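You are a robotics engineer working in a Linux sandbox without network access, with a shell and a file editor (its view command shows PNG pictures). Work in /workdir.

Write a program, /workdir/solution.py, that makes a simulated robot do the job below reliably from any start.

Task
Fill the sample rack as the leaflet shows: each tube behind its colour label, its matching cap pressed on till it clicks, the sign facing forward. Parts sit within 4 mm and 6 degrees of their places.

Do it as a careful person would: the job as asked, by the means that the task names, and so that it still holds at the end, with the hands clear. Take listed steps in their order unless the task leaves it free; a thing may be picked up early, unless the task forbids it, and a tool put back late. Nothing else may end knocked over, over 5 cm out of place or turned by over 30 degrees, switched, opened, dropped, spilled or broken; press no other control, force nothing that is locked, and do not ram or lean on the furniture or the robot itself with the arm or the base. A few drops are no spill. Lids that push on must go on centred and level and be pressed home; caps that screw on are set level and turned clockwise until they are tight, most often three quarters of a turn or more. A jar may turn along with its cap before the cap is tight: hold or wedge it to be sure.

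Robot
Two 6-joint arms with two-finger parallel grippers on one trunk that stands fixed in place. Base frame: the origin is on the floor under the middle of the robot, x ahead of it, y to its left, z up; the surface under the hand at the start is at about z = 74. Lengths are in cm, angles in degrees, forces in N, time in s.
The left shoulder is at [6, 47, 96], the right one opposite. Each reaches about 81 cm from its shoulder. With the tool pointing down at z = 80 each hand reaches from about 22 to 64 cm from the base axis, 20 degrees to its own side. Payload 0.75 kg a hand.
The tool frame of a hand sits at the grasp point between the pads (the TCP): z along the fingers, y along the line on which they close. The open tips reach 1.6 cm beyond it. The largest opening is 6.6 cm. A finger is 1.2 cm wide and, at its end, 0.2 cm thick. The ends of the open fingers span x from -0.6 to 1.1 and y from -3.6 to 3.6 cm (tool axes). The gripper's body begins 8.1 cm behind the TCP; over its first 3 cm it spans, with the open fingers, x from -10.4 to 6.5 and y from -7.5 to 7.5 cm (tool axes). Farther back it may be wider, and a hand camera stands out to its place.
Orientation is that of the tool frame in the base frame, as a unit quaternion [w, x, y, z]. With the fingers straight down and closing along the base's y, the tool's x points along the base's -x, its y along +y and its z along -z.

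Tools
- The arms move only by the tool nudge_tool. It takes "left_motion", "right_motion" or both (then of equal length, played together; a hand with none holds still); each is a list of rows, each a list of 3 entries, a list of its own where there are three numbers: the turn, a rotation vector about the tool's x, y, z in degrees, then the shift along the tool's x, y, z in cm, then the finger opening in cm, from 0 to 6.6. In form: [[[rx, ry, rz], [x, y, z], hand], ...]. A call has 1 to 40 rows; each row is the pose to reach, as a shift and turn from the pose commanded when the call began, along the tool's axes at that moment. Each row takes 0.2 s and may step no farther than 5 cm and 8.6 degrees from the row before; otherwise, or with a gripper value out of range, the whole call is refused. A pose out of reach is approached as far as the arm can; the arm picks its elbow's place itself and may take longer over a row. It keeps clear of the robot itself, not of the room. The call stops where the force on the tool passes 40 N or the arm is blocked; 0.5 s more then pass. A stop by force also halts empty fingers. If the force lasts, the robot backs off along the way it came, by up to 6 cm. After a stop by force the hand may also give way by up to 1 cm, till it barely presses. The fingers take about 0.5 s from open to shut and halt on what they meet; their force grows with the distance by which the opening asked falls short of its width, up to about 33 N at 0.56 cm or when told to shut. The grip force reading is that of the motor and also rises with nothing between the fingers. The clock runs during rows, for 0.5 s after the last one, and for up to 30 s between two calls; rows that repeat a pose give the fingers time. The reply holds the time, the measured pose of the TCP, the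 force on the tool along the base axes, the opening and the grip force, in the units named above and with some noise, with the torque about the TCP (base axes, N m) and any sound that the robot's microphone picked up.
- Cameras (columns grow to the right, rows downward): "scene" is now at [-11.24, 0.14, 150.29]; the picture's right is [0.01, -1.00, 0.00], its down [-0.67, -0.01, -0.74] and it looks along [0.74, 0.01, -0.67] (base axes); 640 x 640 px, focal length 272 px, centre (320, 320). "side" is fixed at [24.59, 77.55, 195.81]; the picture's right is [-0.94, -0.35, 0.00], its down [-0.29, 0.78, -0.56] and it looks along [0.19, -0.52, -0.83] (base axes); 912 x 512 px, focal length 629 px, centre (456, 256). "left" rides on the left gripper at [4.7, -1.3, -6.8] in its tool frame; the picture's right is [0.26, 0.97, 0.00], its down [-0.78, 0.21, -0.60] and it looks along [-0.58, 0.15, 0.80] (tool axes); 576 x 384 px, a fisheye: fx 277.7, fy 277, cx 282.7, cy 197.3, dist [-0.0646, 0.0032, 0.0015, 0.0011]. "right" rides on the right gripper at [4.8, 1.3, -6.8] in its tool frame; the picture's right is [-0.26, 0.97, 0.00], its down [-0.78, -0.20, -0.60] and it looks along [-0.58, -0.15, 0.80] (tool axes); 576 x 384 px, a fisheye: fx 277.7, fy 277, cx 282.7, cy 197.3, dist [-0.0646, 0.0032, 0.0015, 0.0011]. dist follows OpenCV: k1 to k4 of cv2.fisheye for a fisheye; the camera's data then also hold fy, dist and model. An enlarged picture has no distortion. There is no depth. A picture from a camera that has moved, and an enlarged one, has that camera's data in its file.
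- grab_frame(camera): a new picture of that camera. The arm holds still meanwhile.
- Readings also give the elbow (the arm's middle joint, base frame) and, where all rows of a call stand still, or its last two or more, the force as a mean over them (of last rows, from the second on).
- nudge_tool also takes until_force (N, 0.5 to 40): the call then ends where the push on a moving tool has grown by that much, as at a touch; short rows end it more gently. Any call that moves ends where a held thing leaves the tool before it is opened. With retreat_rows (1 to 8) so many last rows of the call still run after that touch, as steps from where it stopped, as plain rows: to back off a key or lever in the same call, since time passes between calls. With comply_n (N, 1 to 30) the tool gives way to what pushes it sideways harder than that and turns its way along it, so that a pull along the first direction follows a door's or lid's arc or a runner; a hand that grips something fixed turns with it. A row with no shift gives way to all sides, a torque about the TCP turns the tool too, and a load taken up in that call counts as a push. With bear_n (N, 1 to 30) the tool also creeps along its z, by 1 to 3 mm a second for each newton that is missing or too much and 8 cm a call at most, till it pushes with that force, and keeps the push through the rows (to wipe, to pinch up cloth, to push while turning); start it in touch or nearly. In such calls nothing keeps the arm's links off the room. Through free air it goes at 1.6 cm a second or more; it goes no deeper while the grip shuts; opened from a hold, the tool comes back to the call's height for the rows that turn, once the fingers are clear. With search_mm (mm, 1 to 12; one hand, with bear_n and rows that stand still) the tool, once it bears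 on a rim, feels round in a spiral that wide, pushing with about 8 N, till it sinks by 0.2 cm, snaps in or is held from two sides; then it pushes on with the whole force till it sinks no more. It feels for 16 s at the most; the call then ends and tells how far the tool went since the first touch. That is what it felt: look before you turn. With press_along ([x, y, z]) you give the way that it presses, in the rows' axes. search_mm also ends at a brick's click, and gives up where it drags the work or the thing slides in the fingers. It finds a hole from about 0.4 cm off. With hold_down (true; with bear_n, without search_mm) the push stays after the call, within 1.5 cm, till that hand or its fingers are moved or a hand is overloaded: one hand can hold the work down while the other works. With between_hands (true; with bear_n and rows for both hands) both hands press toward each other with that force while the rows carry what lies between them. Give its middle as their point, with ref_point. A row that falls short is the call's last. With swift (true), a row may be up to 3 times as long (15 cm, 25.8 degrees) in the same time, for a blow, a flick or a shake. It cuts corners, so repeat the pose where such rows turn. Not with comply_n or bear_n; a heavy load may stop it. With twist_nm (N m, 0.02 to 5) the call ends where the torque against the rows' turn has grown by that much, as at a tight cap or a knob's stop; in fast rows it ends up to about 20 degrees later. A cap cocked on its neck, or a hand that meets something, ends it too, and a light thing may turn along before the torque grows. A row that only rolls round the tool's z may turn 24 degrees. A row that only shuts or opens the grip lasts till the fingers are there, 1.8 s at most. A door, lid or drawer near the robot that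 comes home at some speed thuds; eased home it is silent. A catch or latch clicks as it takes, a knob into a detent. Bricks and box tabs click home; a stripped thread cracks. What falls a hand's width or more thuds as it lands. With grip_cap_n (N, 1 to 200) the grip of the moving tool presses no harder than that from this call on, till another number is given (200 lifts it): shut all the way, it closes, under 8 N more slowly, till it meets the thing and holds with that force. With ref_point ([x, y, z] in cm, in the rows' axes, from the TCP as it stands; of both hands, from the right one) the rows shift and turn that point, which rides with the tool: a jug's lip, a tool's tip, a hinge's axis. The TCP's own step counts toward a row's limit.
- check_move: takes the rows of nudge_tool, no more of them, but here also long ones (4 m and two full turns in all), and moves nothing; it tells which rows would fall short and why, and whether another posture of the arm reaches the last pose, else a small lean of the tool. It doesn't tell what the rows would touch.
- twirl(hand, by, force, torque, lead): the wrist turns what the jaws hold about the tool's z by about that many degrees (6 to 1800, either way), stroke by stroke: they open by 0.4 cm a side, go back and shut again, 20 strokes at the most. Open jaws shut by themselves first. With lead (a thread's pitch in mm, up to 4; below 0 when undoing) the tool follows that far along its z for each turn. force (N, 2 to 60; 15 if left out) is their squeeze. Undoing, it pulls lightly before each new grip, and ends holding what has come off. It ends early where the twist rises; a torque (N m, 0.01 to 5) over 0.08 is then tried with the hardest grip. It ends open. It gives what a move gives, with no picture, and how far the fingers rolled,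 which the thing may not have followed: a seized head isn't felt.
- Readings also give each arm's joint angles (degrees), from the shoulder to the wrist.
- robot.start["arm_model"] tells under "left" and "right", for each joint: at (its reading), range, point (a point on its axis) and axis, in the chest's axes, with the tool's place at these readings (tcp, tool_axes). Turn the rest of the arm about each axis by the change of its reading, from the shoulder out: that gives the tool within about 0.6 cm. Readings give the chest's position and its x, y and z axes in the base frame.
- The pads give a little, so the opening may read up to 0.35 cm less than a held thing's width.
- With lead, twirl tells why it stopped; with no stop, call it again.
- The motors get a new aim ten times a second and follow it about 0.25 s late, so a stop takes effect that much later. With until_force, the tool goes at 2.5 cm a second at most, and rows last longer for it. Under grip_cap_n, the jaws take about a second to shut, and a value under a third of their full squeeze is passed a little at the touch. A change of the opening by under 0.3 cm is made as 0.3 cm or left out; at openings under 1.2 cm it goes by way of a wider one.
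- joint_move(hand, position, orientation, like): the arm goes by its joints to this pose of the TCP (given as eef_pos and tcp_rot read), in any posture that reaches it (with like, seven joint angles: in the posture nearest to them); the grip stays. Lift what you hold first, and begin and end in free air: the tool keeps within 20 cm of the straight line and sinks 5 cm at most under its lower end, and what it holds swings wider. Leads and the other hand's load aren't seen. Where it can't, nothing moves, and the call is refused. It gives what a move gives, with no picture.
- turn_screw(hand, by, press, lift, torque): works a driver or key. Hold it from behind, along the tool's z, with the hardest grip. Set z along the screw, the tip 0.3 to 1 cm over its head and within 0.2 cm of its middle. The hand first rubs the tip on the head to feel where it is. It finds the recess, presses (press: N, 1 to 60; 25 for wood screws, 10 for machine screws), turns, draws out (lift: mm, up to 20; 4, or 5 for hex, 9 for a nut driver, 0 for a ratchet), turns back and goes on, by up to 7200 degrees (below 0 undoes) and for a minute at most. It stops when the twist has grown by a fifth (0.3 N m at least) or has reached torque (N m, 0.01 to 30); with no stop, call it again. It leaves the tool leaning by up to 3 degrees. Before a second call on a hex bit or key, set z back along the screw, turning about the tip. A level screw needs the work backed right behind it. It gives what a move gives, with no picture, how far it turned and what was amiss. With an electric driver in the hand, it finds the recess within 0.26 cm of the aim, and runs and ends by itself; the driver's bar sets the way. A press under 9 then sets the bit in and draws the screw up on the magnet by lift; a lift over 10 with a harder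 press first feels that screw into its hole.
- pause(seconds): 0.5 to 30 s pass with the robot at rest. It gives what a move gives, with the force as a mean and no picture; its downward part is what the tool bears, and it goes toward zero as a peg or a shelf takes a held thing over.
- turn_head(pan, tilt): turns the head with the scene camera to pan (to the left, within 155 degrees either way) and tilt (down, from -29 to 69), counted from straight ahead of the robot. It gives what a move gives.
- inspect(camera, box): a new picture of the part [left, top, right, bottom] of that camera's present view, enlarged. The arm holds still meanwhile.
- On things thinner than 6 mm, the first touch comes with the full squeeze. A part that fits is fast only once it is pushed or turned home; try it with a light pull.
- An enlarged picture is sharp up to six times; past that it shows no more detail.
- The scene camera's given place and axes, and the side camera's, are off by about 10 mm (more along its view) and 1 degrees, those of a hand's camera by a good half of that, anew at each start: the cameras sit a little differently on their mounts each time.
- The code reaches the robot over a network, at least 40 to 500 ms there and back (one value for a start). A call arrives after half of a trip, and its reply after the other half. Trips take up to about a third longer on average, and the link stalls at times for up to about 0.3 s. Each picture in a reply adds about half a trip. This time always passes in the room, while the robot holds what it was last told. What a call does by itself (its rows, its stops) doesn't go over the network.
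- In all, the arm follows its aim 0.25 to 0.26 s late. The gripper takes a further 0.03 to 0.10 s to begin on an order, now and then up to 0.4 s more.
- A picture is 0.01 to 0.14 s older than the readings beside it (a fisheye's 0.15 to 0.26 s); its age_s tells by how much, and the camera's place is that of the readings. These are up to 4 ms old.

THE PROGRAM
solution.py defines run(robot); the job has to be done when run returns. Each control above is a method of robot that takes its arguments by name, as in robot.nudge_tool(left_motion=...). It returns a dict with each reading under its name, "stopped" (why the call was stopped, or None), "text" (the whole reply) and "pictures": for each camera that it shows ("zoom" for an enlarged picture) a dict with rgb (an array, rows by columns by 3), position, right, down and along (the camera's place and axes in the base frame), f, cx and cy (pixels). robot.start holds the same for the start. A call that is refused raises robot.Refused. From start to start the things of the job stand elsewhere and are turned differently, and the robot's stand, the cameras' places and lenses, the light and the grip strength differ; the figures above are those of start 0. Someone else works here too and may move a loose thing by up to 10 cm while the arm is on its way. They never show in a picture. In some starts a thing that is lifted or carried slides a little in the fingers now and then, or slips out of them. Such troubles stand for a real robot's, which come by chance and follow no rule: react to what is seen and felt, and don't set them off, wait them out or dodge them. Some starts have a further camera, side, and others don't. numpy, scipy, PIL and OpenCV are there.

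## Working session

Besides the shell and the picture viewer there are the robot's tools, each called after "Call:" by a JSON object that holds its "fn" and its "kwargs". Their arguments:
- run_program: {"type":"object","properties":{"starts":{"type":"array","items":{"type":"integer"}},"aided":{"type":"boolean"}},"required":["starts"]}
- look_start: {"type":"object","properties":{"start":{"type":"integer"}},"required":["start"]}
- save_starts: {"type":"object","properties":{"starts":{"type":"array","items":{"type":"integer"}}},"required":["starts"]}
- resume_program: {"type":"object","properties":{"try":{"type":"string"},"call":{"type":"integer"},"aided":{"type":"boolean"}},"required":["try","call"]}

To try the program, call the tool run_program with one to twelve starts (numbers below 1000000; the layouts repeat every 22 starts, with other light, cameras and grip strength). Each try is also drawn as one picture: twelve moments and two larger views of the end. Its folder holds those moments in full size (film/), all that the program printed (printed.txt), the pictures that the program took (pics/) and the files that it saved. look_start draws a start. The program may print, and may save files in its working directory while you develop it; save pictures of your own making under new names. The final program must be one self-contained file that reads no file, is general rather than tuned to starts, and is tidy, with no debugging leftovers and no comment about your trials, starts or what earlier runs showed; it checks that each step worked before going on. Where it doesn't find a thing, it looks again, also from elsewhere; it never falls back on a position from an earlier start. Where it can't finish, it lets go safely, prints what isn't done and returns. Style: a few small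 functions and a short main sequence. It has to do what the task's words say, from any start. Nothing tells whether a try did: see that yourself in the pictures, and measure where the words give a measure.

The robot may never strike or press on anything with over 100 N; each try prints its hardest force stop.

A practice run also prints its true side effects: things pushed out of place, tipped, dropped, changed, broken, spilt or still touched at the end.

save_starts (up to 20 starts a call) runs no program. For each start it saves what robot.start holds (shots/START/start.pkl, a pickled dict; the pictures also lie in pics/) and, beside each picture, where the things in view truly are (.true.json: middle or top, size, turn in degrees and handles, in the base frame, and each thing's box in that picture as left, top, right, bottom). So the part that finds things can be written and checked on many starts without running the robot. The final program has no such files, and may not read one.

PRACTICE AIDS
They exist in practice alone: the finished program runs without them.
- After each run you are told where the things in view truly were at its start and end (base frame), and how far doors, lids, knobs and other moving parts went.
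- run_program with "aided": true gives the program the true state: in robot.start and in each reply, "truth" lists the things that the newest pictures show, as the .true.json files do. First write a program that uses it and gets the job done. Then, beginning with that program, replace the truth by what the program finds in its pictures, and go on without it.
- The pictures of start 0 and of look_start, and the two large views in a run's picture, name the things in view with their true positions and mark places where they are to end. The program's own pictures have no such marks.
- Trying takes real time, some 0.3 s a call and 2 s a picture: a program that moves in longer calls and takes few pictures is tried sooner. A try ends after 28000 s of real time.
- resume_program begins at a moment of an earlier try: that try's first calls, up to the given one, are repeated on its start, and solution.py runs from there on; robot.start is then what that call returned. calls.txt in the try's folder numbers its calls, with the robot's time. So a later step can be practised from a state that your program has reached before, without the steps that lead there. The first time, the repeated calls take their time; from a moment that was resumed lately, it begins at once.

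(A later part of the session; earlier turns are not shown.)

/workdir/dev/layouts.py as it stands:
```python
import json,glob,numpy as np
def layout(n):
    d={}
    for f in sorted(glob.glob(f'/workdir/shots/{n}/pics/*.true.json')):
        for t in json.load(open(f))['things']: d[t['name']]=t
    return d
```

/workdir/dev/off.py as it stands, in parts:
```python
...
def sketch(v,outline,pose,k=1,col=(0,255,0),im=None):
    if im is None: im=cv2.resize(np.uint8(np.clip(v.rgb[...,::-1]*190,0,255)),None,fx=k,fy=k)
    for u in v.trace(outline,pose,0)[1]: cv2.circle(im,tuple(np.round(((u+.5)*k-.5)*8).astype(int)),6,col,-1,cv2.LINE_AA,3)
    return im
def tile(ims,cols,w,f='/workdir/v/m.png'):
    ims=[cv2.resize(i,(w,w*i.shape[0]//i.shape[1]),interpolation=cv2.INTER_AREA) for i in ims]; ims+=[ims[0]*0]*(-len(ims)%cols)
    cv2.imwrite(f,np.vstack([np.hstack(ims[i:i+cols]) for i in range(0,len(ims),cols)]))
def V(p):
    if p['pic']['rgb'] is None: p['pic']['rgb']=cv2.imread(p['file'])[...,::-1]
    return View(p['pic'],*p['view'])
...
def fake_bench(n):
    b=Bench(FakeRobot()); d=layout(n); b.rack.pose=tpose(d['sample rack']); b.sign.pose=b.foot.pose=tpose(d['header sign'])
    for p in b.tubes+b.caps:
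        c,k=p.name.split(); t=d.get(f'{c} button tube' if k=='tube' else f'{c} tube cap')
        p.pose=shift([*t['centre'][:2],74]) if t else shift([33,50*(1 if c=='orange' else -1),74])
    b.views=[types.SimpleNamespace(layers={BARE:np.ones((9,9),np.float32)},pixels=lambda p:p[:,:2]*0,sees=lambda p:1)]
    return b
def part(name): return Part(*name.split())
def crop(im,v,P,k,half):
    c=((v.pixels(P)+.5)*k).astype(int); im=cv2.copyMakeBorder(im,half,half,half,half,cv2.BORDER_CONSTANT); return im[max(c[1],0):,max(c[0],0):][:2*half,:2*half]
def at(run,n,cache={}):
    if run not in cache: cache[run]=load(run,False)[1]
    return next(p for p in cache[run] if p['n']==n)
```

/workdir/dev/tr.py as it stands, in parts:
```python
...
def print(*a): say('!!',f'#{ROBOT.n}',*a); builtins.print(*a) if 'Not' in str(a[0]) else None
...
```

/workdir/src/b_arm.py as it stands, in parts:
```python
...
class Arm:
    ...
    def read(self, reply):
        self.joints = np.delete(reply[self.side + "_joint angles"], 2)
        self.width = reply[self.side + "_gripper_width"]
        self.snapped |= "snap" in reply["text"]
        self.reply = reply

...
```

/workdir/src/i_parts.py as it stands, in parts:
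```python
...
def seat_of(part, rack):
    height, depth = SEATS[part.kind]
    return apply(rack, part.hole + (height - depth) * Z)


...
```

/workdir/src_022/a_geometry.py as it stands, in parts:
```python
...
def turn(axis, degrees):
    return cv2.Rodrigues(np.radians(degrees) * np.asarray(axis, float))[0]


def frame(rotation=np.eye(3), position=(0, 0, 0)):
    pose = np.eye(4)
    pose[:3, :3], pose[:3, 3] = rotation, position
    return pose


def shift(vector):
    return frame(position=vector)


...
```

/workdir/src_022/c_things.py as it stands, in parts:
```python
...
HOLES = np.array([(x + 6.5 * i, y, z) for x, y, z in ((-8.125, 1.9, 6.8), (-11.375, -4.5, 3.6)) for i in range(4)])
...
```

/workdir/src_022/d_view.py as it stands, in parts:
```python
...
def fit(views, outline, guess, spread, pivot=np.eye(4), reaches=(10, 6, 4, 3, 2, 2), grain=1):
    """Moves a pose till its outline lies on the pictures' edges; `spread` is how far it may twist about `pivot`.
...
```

```bash
cd /workdir && cat src/d_view.py src/e_cameras.py src/f_find.py
```

```text
# ---------------------------------------------------------------- pictures

TABLE_GRID = np.array([(x, y, TABLE) for x in np.arange(24, 72, 1.5) for y in np.arange(-48, 49, 1.5)])
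HUES = [(120, 25, 0.3), (-24, 14, 0.33), (19, 8, 0.6), (-92, 15, 0.32),
        (0, 1, 1), (0, 6.5, 0.5), (-134, 14, 0.42), (50, 10, 0.6)]
CONTRASTS = np.array([[0.2, -0.4, -1], [-0.5, -0.35, -0.15], [0, 0.4, 0.6]])


def ramp(values, low, high):
    return np.clip((values - low) / (high - low), 0, 1)


def picture_layers(rgb):
    """For a picture balanced on the table: each colour's share, three contrasts, and the bare table."""
    hue, saturation, value = cv2.split(cv2.cvtColor(rgb, cv2.COLOR_RGB2HSV))
    layers = [ramp(abs(wrap(hue - middle)), 1.4 * width, width) * ramp(saturation, 0, full)
              for middle, width, full in HUES]
    layers[COLOURS.index("orange")] *= ramp(hue - 8 * value, 20, 16)
    layers[COLOURS.index("black")] = ramp(value, 0.75, 0.2) * ramp(saturation, 0.26, 0.16)
    contrasts = np.float32(rgb @ CONTRASTS.T) / (blur(rgb.mean(2), 3)[..., None] + 0.06)
    return layers + list(cv2.split(contrasts)) + [ramp(value, 0.55, 0.7) * ramp(saturation, 0.13, 0.08)]


def camera_pose(picture):
    axes = np.array([picture["right"], picture["down"], picture["along"]]).T
    return frame(Rotation.from_matrix(axes).as_matrix(), picture["position"])


def blur(image, sigma):
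    return cv2.GaussianBlur(image, (0, 0), sigma)


def sample(image, pixels):
    flat = np.float32(pixels).reshape(-1, 2)
    padded = np.resize(flat, (len(flat) // 512 + 1, 512, 2))
    values = cv2.remap(image, padded, None, cv2.INTER_LINEAR, borderMode=cv2.BORDER_REPLICATE)
    return values.reshape(-1, *image.shape[2:])[:len(flat)].reshape(pixels.shape[:-1] + image.shape[2:])


class View:
    """An enlarged picture, its camera's true pose, and the hand that stands in it, if any."""

    def __init__(self, picture, pose, white=None, hand=None, opening=0):
        self.pose, self.hand, self.opening = pose, hand, opening
        self.focal, self.centre = picture["f"], np.array([picture["cx"], picture["cy"]]) - 0.5
        self.size = np.array(picture["rgb"].shape[1::-1])
        rgb = blur(np.float32(picture["rgb"]), 0.7)
        self.white = self.table_colour(rgb) if white is None else white
        self.rgb = rgb / self.white
        self.layers = picture_layers(self.rgb)

    def table_colour(self, rgb):
        colours = sample(rgb, self.pixels(TABLE_GRID[self.sees(TABLE_GRID)]))
        ranked = colours[np.argsort(colours.min(1))]
        return np.median(ranked[int(0.5 * len(ranked)):int(0.85 * len(ranked))], 0)

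    @property
    def eye(self):
        return self.pose[:3, 3]

    def pixels(self, points):
        local = apply(inverse(self.pose), points)
        return local[..., :2] / np.maximum(local[..., 2:], 1e-3) * self.focal + self.centre

    def sees(self, points, border=2):
        """Which points lie in the picture and not behind a finger."""
        pixels = self.pixels(points)
        seen = ((pixels > border) & (pixels < self.size - 1 - border)).all(-1)
        if self.hand is not None:
            eye = apply(inverse(self.hand), self.eye)
            ray = apply(inverse(self.hand), points) - eye
            for x, tip in ((1.3, 1.0), (0.9, 1.9), (-0.4, 1.8), (-0.9, -0.5)):
                share = (x - eye[0]) / np.minimum(ray[..., 0], -1e-6)
                y, z = eye[1] + share * ray[..., 1], eye[2] + share * ray[..., 2]
                seen &= (share > 1) | (z > tip) | (abs(y) < self.opening / 2 - 0.15)
        return seen

    def trace(self, outline, pose, border):
        """The visible edges of an outline at a pose, with their pixels and inward normals."""
        edges = outline(apply(inverse(pose), self.eye))
        edges = edges[self.sees(apply(pose, edges[:, :3]), border)]
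        pixels, ahead, inside = (self.pixels(apply(pose, edges[:, :3] + 0.01 * step))
                                 for step in (0, edges[:, 3:6], edges[:, 6:9]))
        normals = unit(ahead - pixels)[:, ::-1] * [-1, 1]
        return edges, pixels, normals * np.sign((normals * (inside - pixels)).sum(1))[:, None]

    def profiles(self, edges, pixels, normals, steps):
        """Each edge's layer along its normal."""
        spots = pixels[:, None] + steps[:, None] * normals[:, None]
        values = np.zeros(spots.shape[:2])
        for layer in set(edges[:, 9]):
            rows, image = edges[:, 9] == layer, self.layers[int(layer)]
            values[rows] = np.mean([sample(image, spots[rows] + aside * normals[rows, None, ::-1] * [-1, 1])
                                    for aside in (-1, 0, 1)], 0)
        return values

    def match(self, outline, pose, pivot, reach, grain):
        """For each edge point: how many grains off the picture's edge lies, how clear it is, how a twist moves it."""
        edges, pixels, normals = self.trace(outline, pose, grain * (reach + 2))
        steps = np.arange(-reach - 1.5, reach + 1.6, 0.5)
        values = self.profiles(edges, pixels, grain * normals, steps)
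        rise, steps = values[:, 4:] - values[:, :-4], steps[2:-2]
        best = np.argmax(np.minimum(rise, 0.6 + 0.2 * rise) * (1 - 0.3 * (steps / reach) ** 2), 1)
        best = best.clip(1, len(steps) - 2)
        before, peak, after = (rise[np.arange(len(rise)), best + i] for i in (-1, 0, 1))
        offsets = steps[best] + np.clip((before - after) / np.minimum(before - 2 * peak + after, -1e-6), -1, 1) / 4
        points = apply(inverse(pivot) @ pose, edges[:, :3])
        slopes = [((self.pixels(apply(pivot @ twist(1e-3 * way), points)) - pixels) * normals).sum(1) * 1e3
                  for way in np.eye(6)]
        return np.c_[offsets, np.clip(peak / 0.3 - 0.3, 0, 1), np.transpose(slopes) / grain]


def fit(views, outline, guess, spread, pivot=np.eye(4), reaches=(10, 6, 4, 3, 2, 2), grain=1):
    """Moves a pose till its outline lies on the pictures' edges; `spread` is how far it may twist about `pivot`.

    Gives the pose, the share of the outline that was found, and the twist's information matrix.
    """
    prior, total = np.diag(1 / (np.array(spread, float) + 1e-4) ** 2), np.zeros(6)
    for reach in reaches:
        place = guess @ pivot @ twist(total)
        found = np.vstack([view.match(outline, place @ inverse(pivot), place, reach, grain) for view in views])
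        offsets, clear, slopes, step = found[:, 0], found[:, 1], found[:, 2:], np.zeros(6)
        for width in np.maximum(reach / np.arange(2, 7), 0.5):
            weights = clear / (1 + ((offsets - slopes @ step) / width) ** 2) ** 2
            information = slopes.T @ (slopes * weights[:, None])
            step = np.linalg.solve(information + prior, slopes.T @ (weights * offsets) - prior @ total)
        total = untwist(twist(total) @ twist(step))
    support = np.sum((clear > 0.3) & (abs(offsets - slopes @ step) < reach / 2)) / max(len(found), 20)
    return guess @ pivot @ twist(total) @ inverse(pivot), support, information


def align(view, outline, guess, pivot, ranges, sigma):
    """Among a grid of twists about `pivot`, the best score of an outline on the picture's edges, and its pose."""
    edges, _, normals = view.trace(outline, guess, -20)
    twists = np.stack(np.meshgrid(*ranges), -1).reshape(-1, 6).astype(float)
    rotations = Rotation.from_rotvec(twists[:, :3], degrees=True).as_matrix()
    points = apply(inverse(pivot), edges[:, :3]) @ rotations.transpose(0, 2, 1) + twists[:, None, 3:]
    pixels, scores = view.pixels(apply(guess @ pivot, points)), np.zeros(len(twists))
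    for layer in set(edges[:, 9]):
        rows, image = edges[:, 9] == layer, blur(view.layers[int(layer)], sigma)
        inner, outer = (sample(image, pixels[:, rows] + way * normals[rows]) for way in (sigma, -sigma))
        scores += np.clip(inner - outer, -0.15, 0.4).sum(1)
    return scores.max(), guess @ pivot @ twist(twists[scores.argmax()]) @ inverse(pivot)


def span(limit, step):
    return step * np.arange(-round(limit / step), round(limit / step) + 1)


# ---------------------------------------------------------------- cameras and their calibration

WIDE, CLOSE, FINGERS = [90, 0, 490, 240], [150, 20, 430, 300], [90, 40, 490, 380]
HAND_BLOCKS = [[(-10.4, -7.5, -11), (6.5, 7.5, -8.1)], [(-4.5, -4.5, -24), (4.5, 4.5, -13)]]
OFFSET_SPREAD = np.array([1.5, 0.3, 0.3, 3, 2, 2.5])
SIGHTING_NOISE = np.array([0.1, 0.1, 0.1, 0.05, 0.05, 0.05])


class Hand(Arm):
    """An arm with its camera."""

    def __init__(self, robot, side):
        super().__init__(robot, side)
        self.mount = self.nominal_mount = inverse(self.pose) @ camera_pose(robot.start["pictures"][side])
        self.white, self.sightings = None, []
        self.load, self.hold, self.first_hold = None, None, None
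        camera = self.mount[:3, 3] + np.outer([-1.7, 1.7], X + Y + Z)
        self.body = np.vstack([lattice(block, 2.2) for block in HAND_BLOCKS + [camera]])

    def points(self, opening):
        """The hand's bulk in the tool frame."""
        depths = np.arange(0, 9.1, 0.75)
        finger = np.array([(x, opening / 2 + y, 1.5 - s) for s in depths for y in (0, 0.2 + 0.44 * s)
                           for x in np.linspace(-0.08 - 0.36 * s, 0.89 + 0.21 * s, 3)])
        return np.vstack([self.body, finger, finger * [1, -1, 1]])

    def look(self, box=WIDE):
        picture = self.robot.inspect(camera=self.side, box=box)["pictures"]["zoom"]
        self.joints = self.solve(camera_pose(picture) @ inverse(self.nominal_mount))
        view = View(picture, self.pose @ self.mount, self.white, self.pose, self.width)
        self.white = view.white
        return view

    def find_mount(self):
        """Finds the camera's true place on the hand from the outline of the fingers."""
        for y, tilt in ((33, -20), (22, -12), (42, -5)):
            self.travel(frame(leaning(0, tilt), [30, self.sign * y, 100]))
            view = self.look(FINGERS)
            view.hand, edges = None, finger_outline(self.width)
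            ranges = [0, 0, 0, span(1, 0.1), span(1.2, 0.1), span(2.1, 0.15)]
            guess = align(view, lambda eye: edges, self.pose, np.eye(4), ranges, 2)[1]
            tool, support, _ = fit([view], lambda eye: edges, guess, np.ones(6))
            if support > 0.85:
                self.mount = inverse(tool) @ view.pose
                return
        raise Mishap(f"the {self.side} camera does not show the fingers clearly")

    def viewpoints(self, target, count):
        """Poses above the table that look at a target from postures as unlike as possible."""
        poses = []
        for x, y, z, aside in itertools.product((26, 34, 42, 50), (0, 12, 24, 36), (95, 104), (-25, 0, 25)):
            place = np.array([x, self.sign * y, z])
            sight = target - place
            pose = frame(leaning(bearing(sight), min(angle(sight, -Z) - 12, 42)) @ turn(Z, aside), place)
            if self.margin(pose) > 5 and 20 < norm(sight) < 42 and abs(self.solve(pose)[3:]).max() < 100:
                poses.append(pose)
        joints, chosen = np.array([self.solve(pose) for pose in poses]), [0]
        while len(chosen) < count:
            chosen.append(norm((joints[:, None] - joints[chosen]) / joints.std(0)).min(1).argmax())
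        return [poses[i] for i in sorted(chosen, key=lambda i: joints[i, 0])]

    def sight(self, rack, station):
        """Looks at the rack and notes its pose in the camera beside the joint readings."""
        view = self.look()
        ranges = [span(7, 0.7), span(7, 0.7), span(6, 1.5), 0, 0, 0]
        guess = align(view, rack_outline, rack, inverse(rack) @ view.pose, ranges, 1.5)[1]
        pose, support, information = fit([view], rack_outline, guess, [5, 5, 5, 3, 3, 3], reaches=(12, 8, 5, 3, 2, 2))
        if support > 0.7:
            scatter = np.linalg.cholesky(np.linalg.inv(information) + np.diag(SIGHTING_NOISE ** 2))
            self.sightings.append((station, self.joints, inverse(view.pose) @ pose, np.linalg.inv(scatter)))
        return view, self.joints


def calibrate(hands, stations):
    """Sets the joint offsets that make all sightings agree, and gives the rack's pose at each station."""
    def racks(x):
        return [rack @ twist(np.r_[0, 0, change, 0]) for rack, change in zip(stations, x[12:].reshape(-1, 3))]

    def errors(x):
        poses, offsets = racks(x), x[:12].reshape(2, 6)
        return np.concatenate([(offsets / OFFSET_SPREAD).ravel(), x[12:] / 10] + [
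            weight @ untwist(inverse(hand.forward(joints + offset) @ hand.mount @ seen) @ poses[station])
            for hand, offset in zip(hands, offsets) for station, joints, seen, weight in hand.sightings])

    best = least_squares(errors, np.zeros(12 + 3 * len(stations)), loss="soft_l1", ftol=1e-5).x
    hands[0].offset, hands[1].offset = best[:12].reshape(2, 6)
    return racks(best)


class Head:
    """The scene camera."""

    def __init__(self, robot):
        self.robot, self.correction, self.white = robot, np.eye(4), None
        robot.turn_head(pan=0, tilt=48)
        self.whole = robot.grab_frame(camera="scene")["pictures"]["scene"]

    def look(self, target, radius):
        local = apply(inverse(self.correction @ camera_pose(self.whole)), target)
        middle = local[:2] / local[2] * self.whole["f"] + [self.whole["cx"], self.whole["cy"]]
        half = radius / local[2] * self.whole["f"]
        box = np.clip(np.r_[middle - half, middle + half], 0, len(self.whole["rgb"])).astype(int).tolist()
        picture = self.robot.inspect(camera="scene", box=box)["pictures"]["zoom"]
        view = View(picture, self.correction @ camera_pose(picture), self.white)
        self.white = view.white
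        return view

    def adjust(self, view, seen, rack):
        """Corrects the camera's pose from a view that shows the rack near `seen`, while it truly stands at `rack`."""
        seen = fit([view], rack_outline, seen, [1, 1, 1, 1, 1, 1.5], inverse(seen) @ view.pose)[0]
        self.correction = rack @ inverse(seen) @ self.correction


# ---------------------------------------------------------------- finding things

ON_TABLE = [0, 0, 10, 3, 3, 0]


def search_table(view, outline, centre, extent, yaws):
    """The pose on the table, around a centre, at which an outline is best found, and the share found."""
    scale = view.focal / norm(view.eye - centre)
    ranges = [0, 0, 0, span(extent[0], 1.2), span(extent[1], 1.2), 0]
    found = [align(view, outline, frame(turn(Z, yaw), centre), frame(turn(Z, -yaw)), ranges, 0.6 * scale)
             for yaw in yaws]
    reaches = (int(1.5 * scale), int(scale), 5, 3, 2, 2)
    fits = [fit([view], outline, pose, [0.7, 0.7, 10, 3, 3, 0], reaches=reaches)[:2]
            for _, pose in sorted(found, key=lambda pair: -pair[0])[:3]]
    pose, support = max(fits, key=lambda pair: pair[1])
    return frame(turn(Z, bearing(pose[:3, 0])), pose[:3, 3]), support


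def probes(view, part, middles, axis):
    """Pixels inside and just outside a part's silhouette, were it at each of these places; -9 where unseen."""
    rays = unit(middles - view.eye)
    aside = unit(np.cross(axis, rays))
    upward, end = np.cross(rays, aside), part.radius * abs(rays @ axis)[:, None]
    inside = [(0.4 * i * part.radius, j, 0) for i in (-1, 1) for j in (-0.7, -0.35, 0, 0.35, 0.7)]
    outside = [(i * (part.radius + 0.7), j, 0) for i in (-1, 1) for j in (-0.5, 0, 0.5)] + [(0, -1, -0.7), (0, 1, 0.7)]
    points = np.array([middles + i * aside + j * part.height / 2 * axis + (j * end + beyond) * upward
                       for i, j, beyond in inside + outside])
    return np.where(view.sees(points)[..., None], view.pixels(points), -9)


def blot(view, image, points):
    """Blanks what some points span in a view."""
    if apply(inverse(view.pose), points)[:, 2].min() > 1:
        cv2.fillConvexPoly(image, cv2.convexHull(np.int32(view.pixels(points).clip(-5000, 5000))), 0)


def evidence(view, part, pixels, others):
    """How well the probes show the part's colour inside only; `others` are point sets that hide or mimic it."""
    colour = cv2.morphologyEx(ramp(view.layers[part.layer], 0.25, 0.65), cv2.MORPH_CLOSE, np.ones((5, 5)))
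    for points in others:
        blot(view, colour, points)
    seen, shown = pixels[..., 0] > 0, sample(colour, pixels)
    inside = ((shown[:10] - sample(view.layers[BARE] * (1 - colour), pixels[:10])) * seen[:10]).mean(0)
    return inside - 1.5 * (shown[10:] * seen[10:]).mean(0)
```

```bash
cd /workdir && cat src/g_bench.py src/h_plan.py
```

```text
# ---------------------------------------------------------------- the bench

SPOTS = np.array([(x, y, TABLE) for x in np.arange(20, 78, 0.7) for y in np.arange(-62, 62.1, 0.7)])
LOOKOUTS = [(36, 36), (36, 14), (52, 32), (28, 50), (44, 4)]


class Bench:
    """The robot, what it knows of the things on the table, and its ways of looking again."""

    def __init__(self, robot):
        self.robot, self.hands, self.head = robot, [Hand(robot, "left"), Hand(robot, "right")], Head(robot)
        self.rack = Thing("rack", RACK_BLOCKS)
        self.sign = Thing("sign", [[(-10, -0.25, 0), (10, 0.25, 9.5)]])
        self.foot = Thing("sign's foot", [[(-5, -2, -0.5), (5, 2, 1.5)]])
        self.tubes, self.caps = ([Part(colour, kind) for colour in COLOURS] for kind in SHAPES)
        self.stations, self.views, self.keep_free = [], [], np.empty((0, 3))

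    def things(self, *without):
        """The things whose place is known and that no hand holds."""
        absent = [*without, *(hand.load for hand in self.hands)]
        return [thing for thing in [self.rack, self.sign, self.foot, *self.tubes, *self.caps]
                if thing.pose is not None and thing not in absent]

    def loose(self, parts):
        return [part for part in parts if not part.done and all(part is not hand.load for hand in self.hands)]

    def set_rack(self, pose):
        for thing in self.things():
            if thing.done:
                thing.pose = pose @ inverse(self.rack.pose) @ thing.pose
        self.rack.pose = pose

    def rack_edges(self, eye):
        """The rack's outline without what the other things hide of it."""
        edges, local = rack_outline(eye), inverse(self.rack.pose)
        placed = [(thing.pose, thing) for thing in self.things(self.rack)]
        placed += [(hand.pose @ hand.hold, hand.load) for hand in self.hands if hand.load]
        corners = np.reshape([apply(local @ pose, thing.hull()) for pose, thing in placed], (-1, 8, 3))
        return edges[~crosses(np.stack([corners.min(1), corners.max(1)], 1), edges[:, :3], eye)]

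    def rack_from(self, view):
        """The rack's pose as a close view shows it, which makes up for the error of that camera's pose."""
        pose, support, _ = fit([view], self.rack_edges, self.rack.pose, [0.5, 0.5, 2, 1, 1, 0.3],
                               reaches=(16, 10, 6, 4, 3, 2))
        trace('rack', pose, support)
        if support < 0.4:
            raise Mishap("the rack is not where it was")
        return pose

    def raised(self, hand, pose):
        """A pose lifted till the hand and its load clear everything on the table."""
        points = hand.points(hand.opening)
        if hand.load:
            points = np.vstack([points, apply(hand.hold, hand.load.hull())])
        top = max([TABLE + 12] + [apply(thing.pose, thing.hull())[:, 2].max() for thing in self.things()])
        return hand.drawn_in(shift(max(top + 2.5 - apply(pose, points)[:, 2].min(), 0) * Z) @ pose)

    def rise(self, hand):
        above = self.raised(hand, hand.pose)
        if above[2, 3] > hand.pose[2, 3] + 0.5:
            heights = np.linspace(0, above[2, 3] - hand.pose[2, 3], 7)[1:]
            hand.follow([hand.solve(hand.drawn_in(shift(height * Z) @ hand.pose)) for height in heights])
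        if hand.adrift:
            hand.anchor()

    def go_above(self, hand, pose):
        self.rise(hand)
        hand.travel(self.raised(hand, pose))

    def park(self, *hands):
        for hand in hands or self.hands:
            home = frame(leaning(0, 0), [28, 47 * hand.sign, 106])
            if norm(hand.pose[:3, 3] - home[:3, 3]) > 3:
                self.go_above(hand, home)

    def overviews(self):
        """Views of the table from the head, then from more and more places of the hands."""
        self.park()
        for y in (0, 32, -32):
            yield self.head.look(np.array([47, y, 77]), 34)
        for (x, y), hand in itertools.product(LOOKOUTS, self.hands):
            place = np.array([x, hand.sign * y, 102])
            self.go_above(hand, frame(leaning(bearing(place - hand.shoulder), 20), place))
            view = hand.look(FINGERS)
            self.park()
            yield view

    def find_rack(self, view):
        pose, support = (None, 0) if self.rack.pose is None else fit([view], self.rack_edges, self.rack.pose, ON_TABLE)[:2]
        if support < 0.5:
            pose, support = search_table(view, rack_outline, np.array([48, 0, TABLE]), (22, 24), range(0, 360, 8))
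        if support > 0.45:
            self.set_rack(pose)
        return support > 0.45

    def find_sign(self, view):
        pose, support = (None, 0) if self.sign.pose is None else fit([view], sign_outline, self.sign.pose, ON_TABLE)[:2]
        if support < 0.5:
            centre = np.array([60, 0, TABLE + 0.5])
            pose, support = search_table(view, sign_outline, centre, (24, 58), range(-170, -9, 8))
        if support > 0.5:
            self.sign.pose = self.foot.pose = pose
        return support > 0.5

    def find_parts(self, views):
        """Places every loose part where these views show it, or where it was if they can't tell."""
        for parts in filter(None, (self.loose(self.tubes), self.loose(self.caps))):
            pixels = [probes(view, parts[0], SPOTS + parts[0].height / 2 * Z, Z) for view in views]
            for part in parts:
                alike = [apply(thing.pose, thing.hull()) for thing in self.things(part)
                         if thing in (self.rack, self.foot, self.tubes[part.layer])]
                score = sum(evidence(view, part, spots, alike) for view, spots in zip(views, pixels))
                if part.pose is not None:
                    score += 0.5 * np.exp(-(norm(SPOTS - part.pose[:3, 3]) / 1.5) ** 2)
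                part.pose = shift(SPOTS[score.argmax()]) if score.max() > 0.4 else None

    def survey(self):
        """Looks till the rack, the sign and all loose parts are found."""
        self.views, rack, sign = [], False, self.sign.done or any(hand.load is self.sign for hand in self.hands)
        for view in self.overviews():
            self.views.append(view)
            rack = rack or self.find_rack(view)
            sign = sign or len(self.views) > 1 and self.find_sign(view)
            if rack and sign and len(self.views) > 2:
                self.find_parts(self.views[1:])
                if all(part.pose is not None for part in self.tubes + self.caps):
                    return
        missing = [part.name for part in self.tubes + self.caps if part.pose is None]
        raise Mishap("could not find the " + ("rack" if not rack else "sign" if not sign else ", ".join(missing)))

    def calibrate(self, count):
        """Sets the arms' joint offsets and the head camera's pose from views of the rack where it stands."""
        if not any(self.find_rack(view) for view in self.overviews()):
            raise Mishap("could not find the rack")
        rack, station = self.rack.pose, len(self.stations)
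        self.stations.append(rack)
        for hand in self.hands:
            for pose in hand.viewpoints(rack[:3, 3] + 5 * Z, count):
                self.go_above(hand, pose)
                hand.sight(rack, station)
            self.park()
        self.stations = calibrate(self.hands, self.stations)
        self.head.adjust(self.head.look(rack[:3, 3] + 5 * Z, 24), rack, self.stations[-1])
        self.set_rack(self.stations[-1])

    def read_labels(self):
        """Gives each tube and cap the hole behind the label of its colour."""
        swatches = apply(self.rack.pose, LABELS[:, None] + lattice([(-0.8, 0, 0.3), (0.8, 0, 0.7)], 0.4))
        shares = np.zeros((len(COLOURS), len(HOLES)))
        for view in self.overviews():
            shown = [(sample(layer, view.pixels(swatches)) * view.sees(swatches)).mean(1) for layer in view.layers]
            shares = np.maximum(shares, shown[:len(COLOURS)])
            colours, holes = linear_sum_assignment(-shares)
            if shares[colours, holes].min() > 0.4:
                for part in self.tubes + self.caps:
                    part.hole = HOLES[holes[part.layer]]
                return
        raise Mishap("could not read the rack's labels")


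# ---------------------------------------------------------------- choosing how to take things

GRIPS = {"tube": (7.5, (0.2, 0, 0.3)), "cap": (1.0, (0.3, 0, 1.1))}
OPEN, RELEASE, TIGHT = 5.4, 4.4, 100
TILTS = {22: 0, 30: 0.3, 14: 0.4, 38: 0.8, 46: 1.5, 4: 1.5}


def strain(hand, poses, opening, things):
    """What speaks against working at these poses: near joint limits, a twisted wrist, little room."""
    margin = min(hand.margin(pose) for pose in poses)
    if margin < 1.5:
        return np.inf
    points = np.vstack([apply(pose, hand.points(opening)) for pose in poses])
    room = min([thing.distance(points).min() for thing in things] + [9])
    if room < 0.2 or points[:, 2].min() < TABLE + 0.1:
        return np.inf
    twisted, tight = norm(hand.solve(poses[0])[[3, 5]] / [60, 90]), margin < 4 or room < 0.8
    return twisted ** 2 + (max(28 - margin, 0) / 12) ** 2 + max(2.4 - room, 0) ** 2 + TIGHT * tight


def best_turn(hand, place, hold, opening, things):
    """The least strain with which a part that is held so can stand at a place, and the tool's pose for it."""
    poses = [place @ frame(turn(Z, spin)) @ inverse(hold) for spin in range(0, 360, 10)]
    strains = [strain(hand, [pose, shift(6 * Z) @ pose], opening, things) for pose in poses]
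    return min(strains), poses[np.argmin(strains)]


def hold_for(part, tilt):
    """A part's pose in the tool frame when the fingers take it at this tilt to its axis."""
    height, point = GRIPS[part.kind]
    return shift(point) @ inverse(frame(leaning(0, tilt), height * Z))


def choose_grasp(bench, part, places, things):
    """The hand, the tool's pose and the hold with which to take a part to that hand's place, or None."""
    best, choice = TIGHT, None
    for (tilt, cost), (hand, place) in itertools.product(TILTS.items(), zip(bench.hands, places)):
        if cost < best:
            hold = hold_for(part, tilt)
            taking, grasp = best_turn(hand, part.pose, hold, OPEN, things)
            if cost + taking < best:
                total = cost + taking + best_turn(hand, place, hold, RELEASE, things)[0]
                if total < best:
                    best, choice = total, (hand, grasp, hold)
    return choice


def free_place(bench, hand, part):
    """A bare place on the hand's side of the table, far from everything else."""
    spots = SPOTS[(abs(SPOTS[:, 0] - 42) < 13) & (abs(hand.sign * SPOTS[:, 1] - 37) < 15)]
    spots = spots[norm((spots - hand.shoulder)[:, :2]) > 29]
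    room = np.min([thing.distance(spots + Z) for thing in bench.things(part)], 0)
    for point in bench.keep_free:
        room = np.minimum(room, norm((spots - point)[:, :2]) - 1)
    bare = np.max([sample(blur(view.layers[BARE], 8), view.pixels(spots)) * view.sees(spots) for view in bench.views], 0)
    return shift(spots[np.argmax(np.minimum(room, 12) + 10 * bare - 0.05 * norm(spots - [38, 30 * hand.sign, TABLE]))])
```

```bash
cd /workdir && cat src/j_rack.py src/k_sign.py; cat dev/off.py; cat q8.py; cat mk.sh rep.sh
```

```text
# ---------------------------------------------------------------- bringing the rack within reach of both arms

RACK_GOAL = frame(turn(Z, -90), [35.5, -1.5, TABLE])
FRICTION_CENTRE, GYRATION = 1.5j, 15.0
PIN = np.array([0.4, 0, -0.05])
FENCE = np.array([(x, y, TABLE) for x in (19, 70, 74, 78) for y in span(40, 4)])


def flat(points):
    """Points of the table's plane as complex numbers."""
    return points[..., 0] + 1j * points[..., 1]


def dragged(centre, heading, hole, way, length):
    """The rack's centre and heading after a finger in one of its holes has gone a length along a way."""
    lever = heading * (hole - FRICTION_CENTRE)
    before = np.angle(lever / way)
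    after = 2 * np.arctan(np.tan(before / 2) * np.exp(-abs(lever) * length / (GYRATION ** 2 + abs(lever) ** 2)))
    turned = heading * np.exp(1j * (after - before))
    return centre + heading * hole + way * length - turned * hole, turned


def gaps(centre, heading, points):
    local = (flat(points) - centre[..., None]) / heading[..., None]
    return np.maximum(abs(local.real) - 15, abs(local.imag) - 7.3)


def astray(centre, heading):
    return abs(centre - flat(RACK_GOAL[:3, 3])) + 20 * abs(np.angle(heading / flat(RACK_GOAL[:3, 0])))


def rack_at(centre, heading):
    return frame(turn(Z, np.angle(heading, deg=True)), [centre.real, centre.imag, TABLE])


def pins_for(bench, hole):
    """The tool's poses, in the rack's frame, with shut fingers in a hole and the rest of the hand clear."""
    pins, points = [], bench.hands[0].points(0)
    filled = [bench.rack] + [part for part in bench.tubes + bench.caps if part.done]
    for tilt, spin in itertools.product((0, 8, 16, 24), range(0, 360, 15)):
        pin = frame(leaning(spin, tilt), hole) @ shift(-PIN)
        bulk = apply(bench.rack.pose @ pin, points[points[:, 2] < -1.6])
        pins += [pin] * int(min(thing.distance(bulk).min() for thing in filled) > 0.6)
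    return np.array(pins).reshape(-1, 4, 4)


def plan_strokes(bench, pins):
    """A beam search for few strokes that take the rack to its goal: each is a hand, a hole and the rack's poses."""
    compass, lengths = np.exp(1j * np.radians(range(0, 360, 15))), np.r_[0:4, 4:21:2]
    leans = np.array([(flat(-HAND * choice[:, :3, 2])[:, None] / compass).real.max(0, initial=-99) for choice in pins])
    holes, shoulders = flat(HOLES)[:, None, None], flat(np.array([hand.shoulder for hand in bench.hands]))
    fence = np.vstack([FENCE, apply(bench.sign.pose, bench.sign.hull(2.5))[::2], apply(bench.foot.pose, bench.foot.hull())])
    parts = np.array([part.pose[:3, 3] for part in bench.tubes + bench.caps if not part.done]).reshape(-1, 3)
    centres, headings = flat(bench.rack.pose[None, :3, 3]), flat(bench.rack.pose[None, :3, 0])
    least = np.minimum(gaps(centres, headings, fence)[0] - 0.7, 3)
    plans, costs, moved = [[]], np.zeros(1), gaps(flat(RACK_GOAL[None, :3, 3]), flat(RACK_GOAL[None, :3, 0]), parts) < 6
    for count in range(1, 8):
        centre, heading = dragged(centres[:, None, None, None], headings[:, None, None, None], holes, compass[:, None], lengths)
        toward = (shoulders[:, None, None, None, None] - centre) / heading - holes
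        reach = abs(toward) - leans[np.arange(8)[:, None, None], np.int32(np.round(np.angle(toward, deg=True) / 15))]
        allowed = np.logical_and.accumulate((reach < 58) & (gaps(centre, heading, fence) > least).all(-1), -1)
        swept = np.logical_or.accumulate(gaps(centre, heading, parts) < 5, 3) | moved[:, None, None, None]
        cost = costs[:, None, None, None] + 0.05 * lengths + 0.5 * np.maximum.accumulate(reach - 54, -1).clip(0)
        rank = np.where(allowed & (lengths > 0), cost + 1.5 * swept.sum(-1) + astray(centre, heading), np.inf)
        order = np.unravel_index(np.argsort(rank, None)[:min(np.isfinite(rank).sum(), 4000)], rank.shape)
        cells = np.round(centre[order[1:]] / 3) + 100 * np.round(np.angle(heading[order[1:]]) * 6)
        best = tuple(index[np.sort(np.unique(cells, return_index=True)[1])[:24]] for index in order)
        plans = [plans[b] + [(h, k, list(map(rack_at, centre[b, k, w, :n + 1], heading[b, k, w, :n + 1])))]
                 for h, b, k, w, n in zip(*best)]
        centres, headings, costs, moved = centre[best[1:]], heading[best[1:]], cost[best], swept[best[1:]]
        if not plans or astray(centres, headings).min() < 1.5:
            break
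    return plans and plans[np.argmax(astray(centres, headings) < 1.5)]


def choose_stroke(bench):
    """The hand, the tool's pose in the rack's frame and the rack's poses for the next stroke, or None."""
    pins = [pins_for(bench, hole) for hole in HOLES]
    while strokes := plan_strokes(bench, pins):
        index, hole, poses = strokes[0]
        hand, covered = bench.hands[index], lattice([(-15, -7.3, 0), (15, 7.3, 0)], 5)
        bench.keep_free = np.vstack([apply(pose, covered) for *_, way in strokes for pose in way[::2]])
        for end in range(len(poses), 1, -1):
            costs = [strain(hand, [poses[0] @ pin, poses[end - 1] @ pin], 0, [bench.sign]) + (angle(pin[:3, 2], -Z) / 20) ** 2
                     for pin in pins[hole]]
            if min(costs) < TIGHT:
                return hand, pins[hole][np.argmin(costs)], poses[:end]
        pins[hole] = pins[hole][:0]
    return None


def drag(bench, hand, pin, poses):
    """Sets the shut fingers into a hole and draws the rack through some poses."""
    bench.park(*[other for other in bench.hands if other is not hand])
    hand.opening = 0
    bench.go_above(hand, poses[0] @ pin)
    bench.rack_from(hand.look())
    hand.move(shift(5 * Z) @ poses[0] @ pin)
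    rack = bench.rack_from(hand.look())
    path = [shift(apply(rack @ pin, PIN) - apply(poses[0] @ pin, PIN)) @ pose @ pin for pose in poses]
    hand.move(shift(2.2 * Z) @ path[0], 1)
    hand.settle(shift(2.2 * Z) @ path[0], within=0.2)
    hand.move(path[0], 0.5, free=False)
    lack = hand.pose[2, 3] - path[0][2, 3]
    trace('pin', hand, path[0])
    if lack > 0.8:
        raise Mishap("the fingers missed the rack's hole")
    for pose in path[1:] + path[-1:]:
        if hand.push(shift(np.clip(hand.pose[2, 3] - pose[2, 3], 0, 0.7) * Z) @ pose)["stopped"]:
            break
        trace('pin', hand, pose)
    hand.relax()
    bench.set_rack(poses[-1])
    bench.rise(hand)


def stroke(bench, hand, pin, poses):
    """Sets aside a part that is in the rack's way, or else draws the rack one stroke toward its goal."""
    sweep = np.vstack([apply(pose, bench.rack.hull(2)) for pose in poses])
    bulk = np.vstack([apply(pose @ pin, hand.points(0)) for pose in poses])
    for part in bench.loose(bench.tubes + bench.caps):
        room = part.distance(sweep).min()
        if room < min(3.5, bench.rack.distance(apply(part.pose, part.hull())).min() - 0.5) or part.distance(bulk).min() < 2:
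            return set_down(bench, take(bench, part))
    drag(bench, hand, pin, poses)


def bring_rack(bench, within):
    """Looks over the table, and draws the rack toward its goal till it is near enough or can go no nearer."""
    for _ in range(40):
        bench.survey()
        trace('survey', bench)
        choice = astray(flat(bench.rack.pose[:3, 3]), flat(bench.rack.pose[:3, 0])) > within and choose_stroke(bench)
        if not choice:
            return
        stroke(bench, *choice)


# ---------------------------------------------------------------- the sign

FOOT_EDGE, SIGN_BACK, SIGN_THICKNESS = np.array([0, -2, -0.5]), np.array([0, 0.25, 9.5]), 0.5


def sign_grip(hand, x, lean):
    """The tool's pose in the sign's frame, with the fingers over its top edge and leaning along it."""
    return frame(leaning(90 - 90 * hand.sign, lean), [hand.sign * x, 0, 9.5]) @ shift([-0.2, 0, 1.3])


def tipping_poses(sign, grip, tip, slant):
    """The tool's way round the sign's top edge, tipping it forward with its foot into the grip, and out of the foot."""
    def straddle(share, opening):
        """The far pad lies on the top edge."""
        top = FOOT_EDGE + turn(X, share * tip) @ (SIGN_BACK - FOOT_EDGE)
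        axes = turn(X, slant + share * (tip - slant))
        return sign @ frame(axes, top) @ shift([0, -opening / 2, -9.5]) @ grip @ shift((share - 1) * 1.2 * Z)

    cosine, sine = np.cos(np.radians(slant)), np.sin(np.radians(slant))
    gap = (6.6 * cosine - 1.7 * sine - SIGN_THICKNESS) / (1 + cosine)
    poses = [straddle(*step) for step in ((0, 6.6 - 2 * gap), (1 / 3, 4.8), (2 / 3, 3.2), (1, 1.8), (1, SIGN_THICKNESS))]
    return [poses[0] @ shift(-5 * Z), *poses, shift(sign[:3, :3] @ turn(X, tip) @ (2.5 * Z)) @ poses[-1]]


def plan_tipping(bench):
    """The hand, its grip, and the small tip and slant that bring the sign's top edge well within reach."""
    def cost(option):
        hand, x, lean, tip, slant = option
        margin = min(map(hand.margin, tipping_poses(bench.sign.pose, sign_grip(hand, x, lean), tip, slant)))
        return 2 * abs(x) + 0.05 * abs(lean - 20) + 0.4 * tip + 0.1 * slant + 0.3 * max(12 - margin, 0) ** 2

    best = min(itertools.product(bench.hands, (0, -3, 3), range(-30, 31, 10), range(0, 46, 5), range(20, 57, 6)), key=cost)
    if cost(best) > 75:
        raise Mishap("the sign is out of reach")
    trace('tipping', best[0].side, *best[1:])
    return best[0], sign_grip(*best[:3]), *best[3:]


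def take_sign(bench):
    sign, (hand, grip, tip, slant) = bench.sign, plan_tipping(bench)
    above = hand.drawn_in(tipping_poses(sign.pose, grip, tip, slant)[0])
    hand.opening = 6.6
    bench.go_above(hand, above)
    hand.move(above)
    view = hand.look(FINGERS)
    guess = align(view, sign_outline, sign.pose, np.eye(4), [0, 0, span(4, 2), span(1.5, 0.3), span(1.5, 0.3), 0], 3)[1]
    pose, support, _ = fit([view], sign_outline, guess, [0.3, 0.5, 3, 1, 1, 0.3])
    trace('sign', pose, support)
    if support < 0.45:
        raise Mishap("the sign is not where it was")
    for pose, opening in zip(tipping_poses(pose, grip, tip, slant), (6.6, 6.6, 4.8, 3.2, 1.8, 0, 0)):
        hand.opening = opening
        hand.move(hand.drawn_in(pose), 0.7, free=opening > 5)
        trace('tip', hand, pose)
    if hand.width < 0.2:
        raise Mishap("the fingers missed the sign")
    hand.load, hand.hold = sign, inverse(grip)
    bench.rise(hand)


def sign_in_view(view, guess):
    """The sign's pose as the head sees it, given the plane in which it stands."""
    pinch = shift(8 * Z)
    guess = align(view, sign_outline, guess, pinch, [0, span(16, 2), 0, span(2.4, 0.3), 0, span(2.1, 0.3)], 3)[1]
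    pose, support, _ = fit([view], sign_outline, guess, [0, 5, 0, 1, 0, 1], pinch)
    trace('sign', pose, support)
    if support < 0.4:
        raise Mishap("the sign is not to be seen")
    return pose


def bring_sign(bench, hand, place):
    """Carries the sign to 4 cm above a place, and gives the head's view of it."""
    pose = hand.drawn_in(shift(4 * Z) @ place @ inverse(hand.hold))
    bench.go_above(hand, pose)
    hand.move(pose)
    if not 0.2 < hand.width < 0.8:
        raise Mishap("the sign is not in the fingers")
    return bench.head.look(place[:3, 3] + 3 * Z, 22)


def stand_sign(bench, hand):
    """Stands the sign on the table, loose between the fingers."""
    place = frame(turn(Z, -90), [42, 34 * hand.sign, TABLE])
    view = bring_sign(bench, hand, place)
    hand.hold = inverse(hand.pose) @ sign_in_view(view, hand.pose @ hand.hold)
    hand.move(shift(0.8 * Z) @ place @ inverse(hand.hold), 1)
    hand.move(shift(-0.2 * Z) @ place @ inverse(hand.hold), 0.25, free=False)
    trace('stood', hand, place)
    hand.relax()
    pose = frame(place[:3, :3], [*(hand.pose @ hand.hold)[:2, 3], TABLE])
    hand.grip(1.5)
    return pose


def regrip_sign(bench, hand, grip):
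    pose = stand_sign(bench, hand)
    hand.move(pose @ grip, 1)
    hand.settle(pose @ grip, within=0.25)
    hand.grip(0)
    hand.hold = inverse(grip)
    trace('regrip', hand, pose)


def slot_in(hand, seat):
    """Hooks a lower corner of the sign into the slot, slides it to the slot's end, and lowers the rest after it."""
    steps = [(14, 5, 9.2, 0.25, 0.9), (14, 5, 9.2, 0.25, -0.5), (14, 5, 9.2, -0.7, -0.6), (0, 4, 9.2, -0.35, -0.8),
             (0, 4, 10.4, -0.25, -0.9), (0, 4, 10.3, -0.25, -1.6), (0, 0, 10, -0.25, -SLOT_DEPTH - 0.1)]
    end = -hand.sign
    keys = [seat @ frame(turn(X, slant) @ turn(Y, end * dip), [end * x, y, z + SLOT_DEPTH]) for slant, dip, x, y, z in steps]
    thread_in(hand, keys, np.array([10 * end, -0.25, 0]))


def head_on_rack(bench, view, rack):
    """The head's view, with its camera's pose corrected so that the rack stands at the given pose."""
    view.pose = rack @ inverse(bench.rack_from(view)) @ view.pose
    return view


def sign_seated(bench, rack):
    seat = rack @ shift(SLOT - SLOT_DEPTH * Z)
    view = head_on_rack(bench, bench.head.look(seat[:3, 3] + 3 * Z, 22), rack)
    miss = untwist(inverse(seat) @ sign_in_view(view, seat))
    trace('miss', miss)
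    return abs(miss[1]) < 1.2 and norm(miss[3:]) < 0.45


def place_sign(bench):
    if not any(hand.load for hand in bench.hands):
        take_sign(bench)
    hand = next(hand for hand in bench.hands if hand.load)
    regrip_sign(bench, hand, sign_grip(hand, -2, 25))
    for _ in range(3):
        view = bring_sign(bench, hand, bench.rack.pose @ shift(SLOT))
        rack = bench.rack_from(hand.look())
        hand.hold = inverse(hand.pose) @ sign_in_view(head_on_rack(bench, view, rack), hand.pose @ hand.hold)
        trace('signhold', hand)
        slot_in(hand, rack @ shift(SLOT - SLOT_DEPTH * Z))
        if sign_seated(bench, rack):
            hand.relax()
            hand.grip(3)
            if sign_seated(bench, rack):
                hand.load, bench.sign.pose, bench.sign.done = None, bench.rack.pose @ shift(SLOT - SLOT_DEPTH * Z), True
                return bench.rise(hand)
            hand.grip(0)
    raise Mishap("the sign does not go into its slot")
import sys,pickle,types,glob,json,time,warnings; sys.path.insert(0,'/workdir/dev'); warnings.simplefilter('ignore')
from layouts import layout
exec(''.join(open(f).read() for f in sorted(glob.glob('/workdir/src/*.py'))))
np.set_printoptions(precision=2,suppress=True,linewidth=220)
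_r=types.SimpleNamespace(start=pickle.load(open('/workdir/shots/0/start.pkl','rb')))
L,R=Arm(_r,'left'),Arm(_r,'right')
def about(p,R): return shift(p)@frame(R)@shift(-np.array(p))
def load(run,rgb=True):
    """log entries that have a picture (after the start), with rgb and the last readings"""
    run=run if '/' in run else '/workdir/runs/'+run
    log=pickle.load(open(run+'/log.pkl','rb')); files=[f for f in sorted(glob.glob(run+'/pics/*.png'),key=lambda f:int(f.split('/')[-1].split('_')[0])) if '/000_' not in f]
    out=[]; last=log[0]; truth={}
    for e in log:
        if 'left_eef_pos' in e: last=e
        truth={**truth,**{t['name']:t for t in e.get('truth',[])}}
        if e['n'] and e['pictures']:
            f=files[len(out)]; p=dict(next(iter(e['pictures'].values()))); p['rgb']=cv2.imread(f)[...,::-1] if rgb else None
            out.append(dict(pic=p,camera=e['kw'].get('camera'),call=e['call'],box=e['kw'].get('box'),reply=last,truth=truth,n=e['n'],file=f,view=e.get('view'),note=e.get('note')))
    return log,out
def tpose(t): return frame(turn(Z,t['yaw']),[*t['centre'][:2],t['foot_top_z'][0]])
def sketch(v,outline,pose,k=1,col=(0,255,0),im=None):
    if im is None: im=cv2.resize(np.uint8(np.clip(v.rgb[...,::-1]*190,0,255)),None,fx=k,fy=k)
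    for u in v.trace(outline,pose,0)[1]: cv2.circle(im,tuple(np.round(((u+.5)*k-.5)*8).astype(int)),6,col,-1,cv2.LINE_AA,3)
    return im
def tile(ims,cols,w,f='/workdir/v/m.png'):
    ims=[cv2.resize(i,(w,w*i.shape[0]//i.shape[1]),interpolation=cv2.INTER_AREA) for i in ims]; ims+=[ims[0]*0]*(-len(ims)%cols)
    cv2.imwrite(f,np.vstack([np.hstack(ims[i:i+cols]) for i in range(0,len(ims),cols)]))
def V(p):
    if p['pic']['rgb'] is None: p['pic']['rgb']=cv2.imread(p['file'])[...,::-1]
    return View(p['pic'],*p['view'])
def trace(*a): pass
class FakeRobot:
    start=_r.start
    def turn_head(s,**k): pass
    def grab_frame(s,**k): return {'pictures':{'scene':None}}
def fake_bench(n):
    b=Bench(FakeRobot()); d=layout(n); b.rack.pose=tpose(d['sample rack']); b.sign.pose=b.foot.pose=tpose(d['header sign'])
    for p in b.tubes+b.caps:
        c,k=p.name.split(); t=d.get(f'{c} button tube' if k=='tube' else f'{c} tube cap')
        p.pose=shift([*t['centre'][:2],74]) if t else shift([33,50*(1 if c=='orange' else -1),74])
    b.views=[types.SimpleNamespace(layers={BARE:np.ones((9,9),np.float32)},pixels=lambda p:p[:,:2]*0,sees=lambda p:1)]
    return b
def part(name): return Part(*name.split())
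def crop(im,v,P,k,half):
    c=((v.pixels(P)+.5)*k).astype(int); im=cv2.copyMakeBorder(im,half,half,half,half,cv2.BORDER_CONSTANT); return im[max(c[1],0):,max(c[0],0):][:2*half,:2*half]
def at(run,n,cache={}):
    if run not in cache: cache[run]=load(run,False)[1]
    return next(p for p in cache[run] if p['n']==n)
exec(open('dev/off.py').read())
for run,n0,ns in (('021_start7',138,(161,189,217,241,276,310,341,510,533,565,605,705,815)),('021_start11',None,()),('021_start0',None,())):
    log,P=load(run,False); b=fake_bench(int(run[9:]))
    sc=[p for p in P if p['camera']=='scene' and p['view'] is not None]
    for p in sc[-40::8] if not ns else [at(run,139)]:
        v=V(p); b.rack.pose=tpose(p['truth']['sample rack']); b.rack.pose=fit([v],rack_outline,b.rack.pose,ON_TABLE)[0]
        sw=apply(b.rack.pose, LABELS[:, None] + lattice([(-0.8, 0, 0.3), (0.8, 0, 0.7)], 0.4))
        S=np.array([(sample(l,v.pixels(sw))*v.sees(sw)).mean(1) for l in v.layers[:8]]); print(run,p['n'],p['box'],np.diag(S),(S-np.diag(np.diag(S))).max().round(2))
    if ns:
      for t in b.tubes+b.caps: t.hole=HOLES[t.layer]
      order=b.tubes[:4]+b.caps[:4]+b.tubes[4:]+b.caps[4:]
      for n in ns:
        p=next(q for q in sc if q['n']>=n); v=V(p); out=[]
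        b.rack.pose=fit([v],rack_outline,tpose(p['truth']['sample rack']),ON_TABLE)[0]
        for Q in order:
            pose=shift(seat_of(Q,b.rack.pose)); q,s,_=fit([v],Q.outline,pose,[0,0,0,.3,.3,.3],reaches=(5,3,2,2),grain=2); out.append(f'{s*10:.0f}/{norm((q-pose)[:3,3])*10:.0f}')
        print(p['n'],*out)
#!/bin/sh
cd /workdir; cat src/*.py dev/dbg.py "$@" > solution.py; python -m py_compile solution.py
#!/bin/sh
# short report of a batch
for d in /workdir/runs/$1_start*; do echo "== $(basename $d) in: $(grep -c ' in ' $d/out.txt) last: $(tail -1 $d/out.txt | cut -c1-60)"; grep '^!!\|Error' $d/out.txt | cut -c1-110 | head -${2:-8}; done
```

```bash
cd /workdir && cat > q10.py <<'E'
exec(open('dev/off.py').read())
run='029_start32'; ims=[]
b=fake_bench(32%22)
for n in (331,333,339):
    p=at(run,n); v=V(p); rack=frame(turn(Z,-92.2),[36.73,0.08,74]); Q=part('purple tube'); Q.hole=HOLES[3]
    pose=shift(seat_of(Q,rack)); q,s,_=fit([v],Q.outline,pose,[0,0,0,.3,.3,.3],reaches=(5,3,2,2),grain=2); print(n,s,v.size)
    im=sketch(v,Q.outline,q,3); ims.append(crop(im,v,q[:3,3]+5*Z,3,220))
    ims.append(crop(cv2.resize(cv2.cvtColor(np.uint8(v.layers[Q.layer]*255),cv2.COLOR_GRAY2BGR),None,fx=3,fy=3),v,q[:3,3]+5*Z,3,220))
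tile(ims,4,330)
E
python q10.py
```

```text
331 0.4406779661016949 [640 640]
333 0.4915254237288136 [640 640]Traceback (most recent call last):
  File "/workdir/q10.py", line 5, in <module>
    p=at(run,n); v=V(p); rack=frame(turn(Z,-92.2),[36.73,0.08,74]); Q=part('purple tube'); Q.hole=HOLES[3]
  File "<string>", line 48, in at
StopIteration
```

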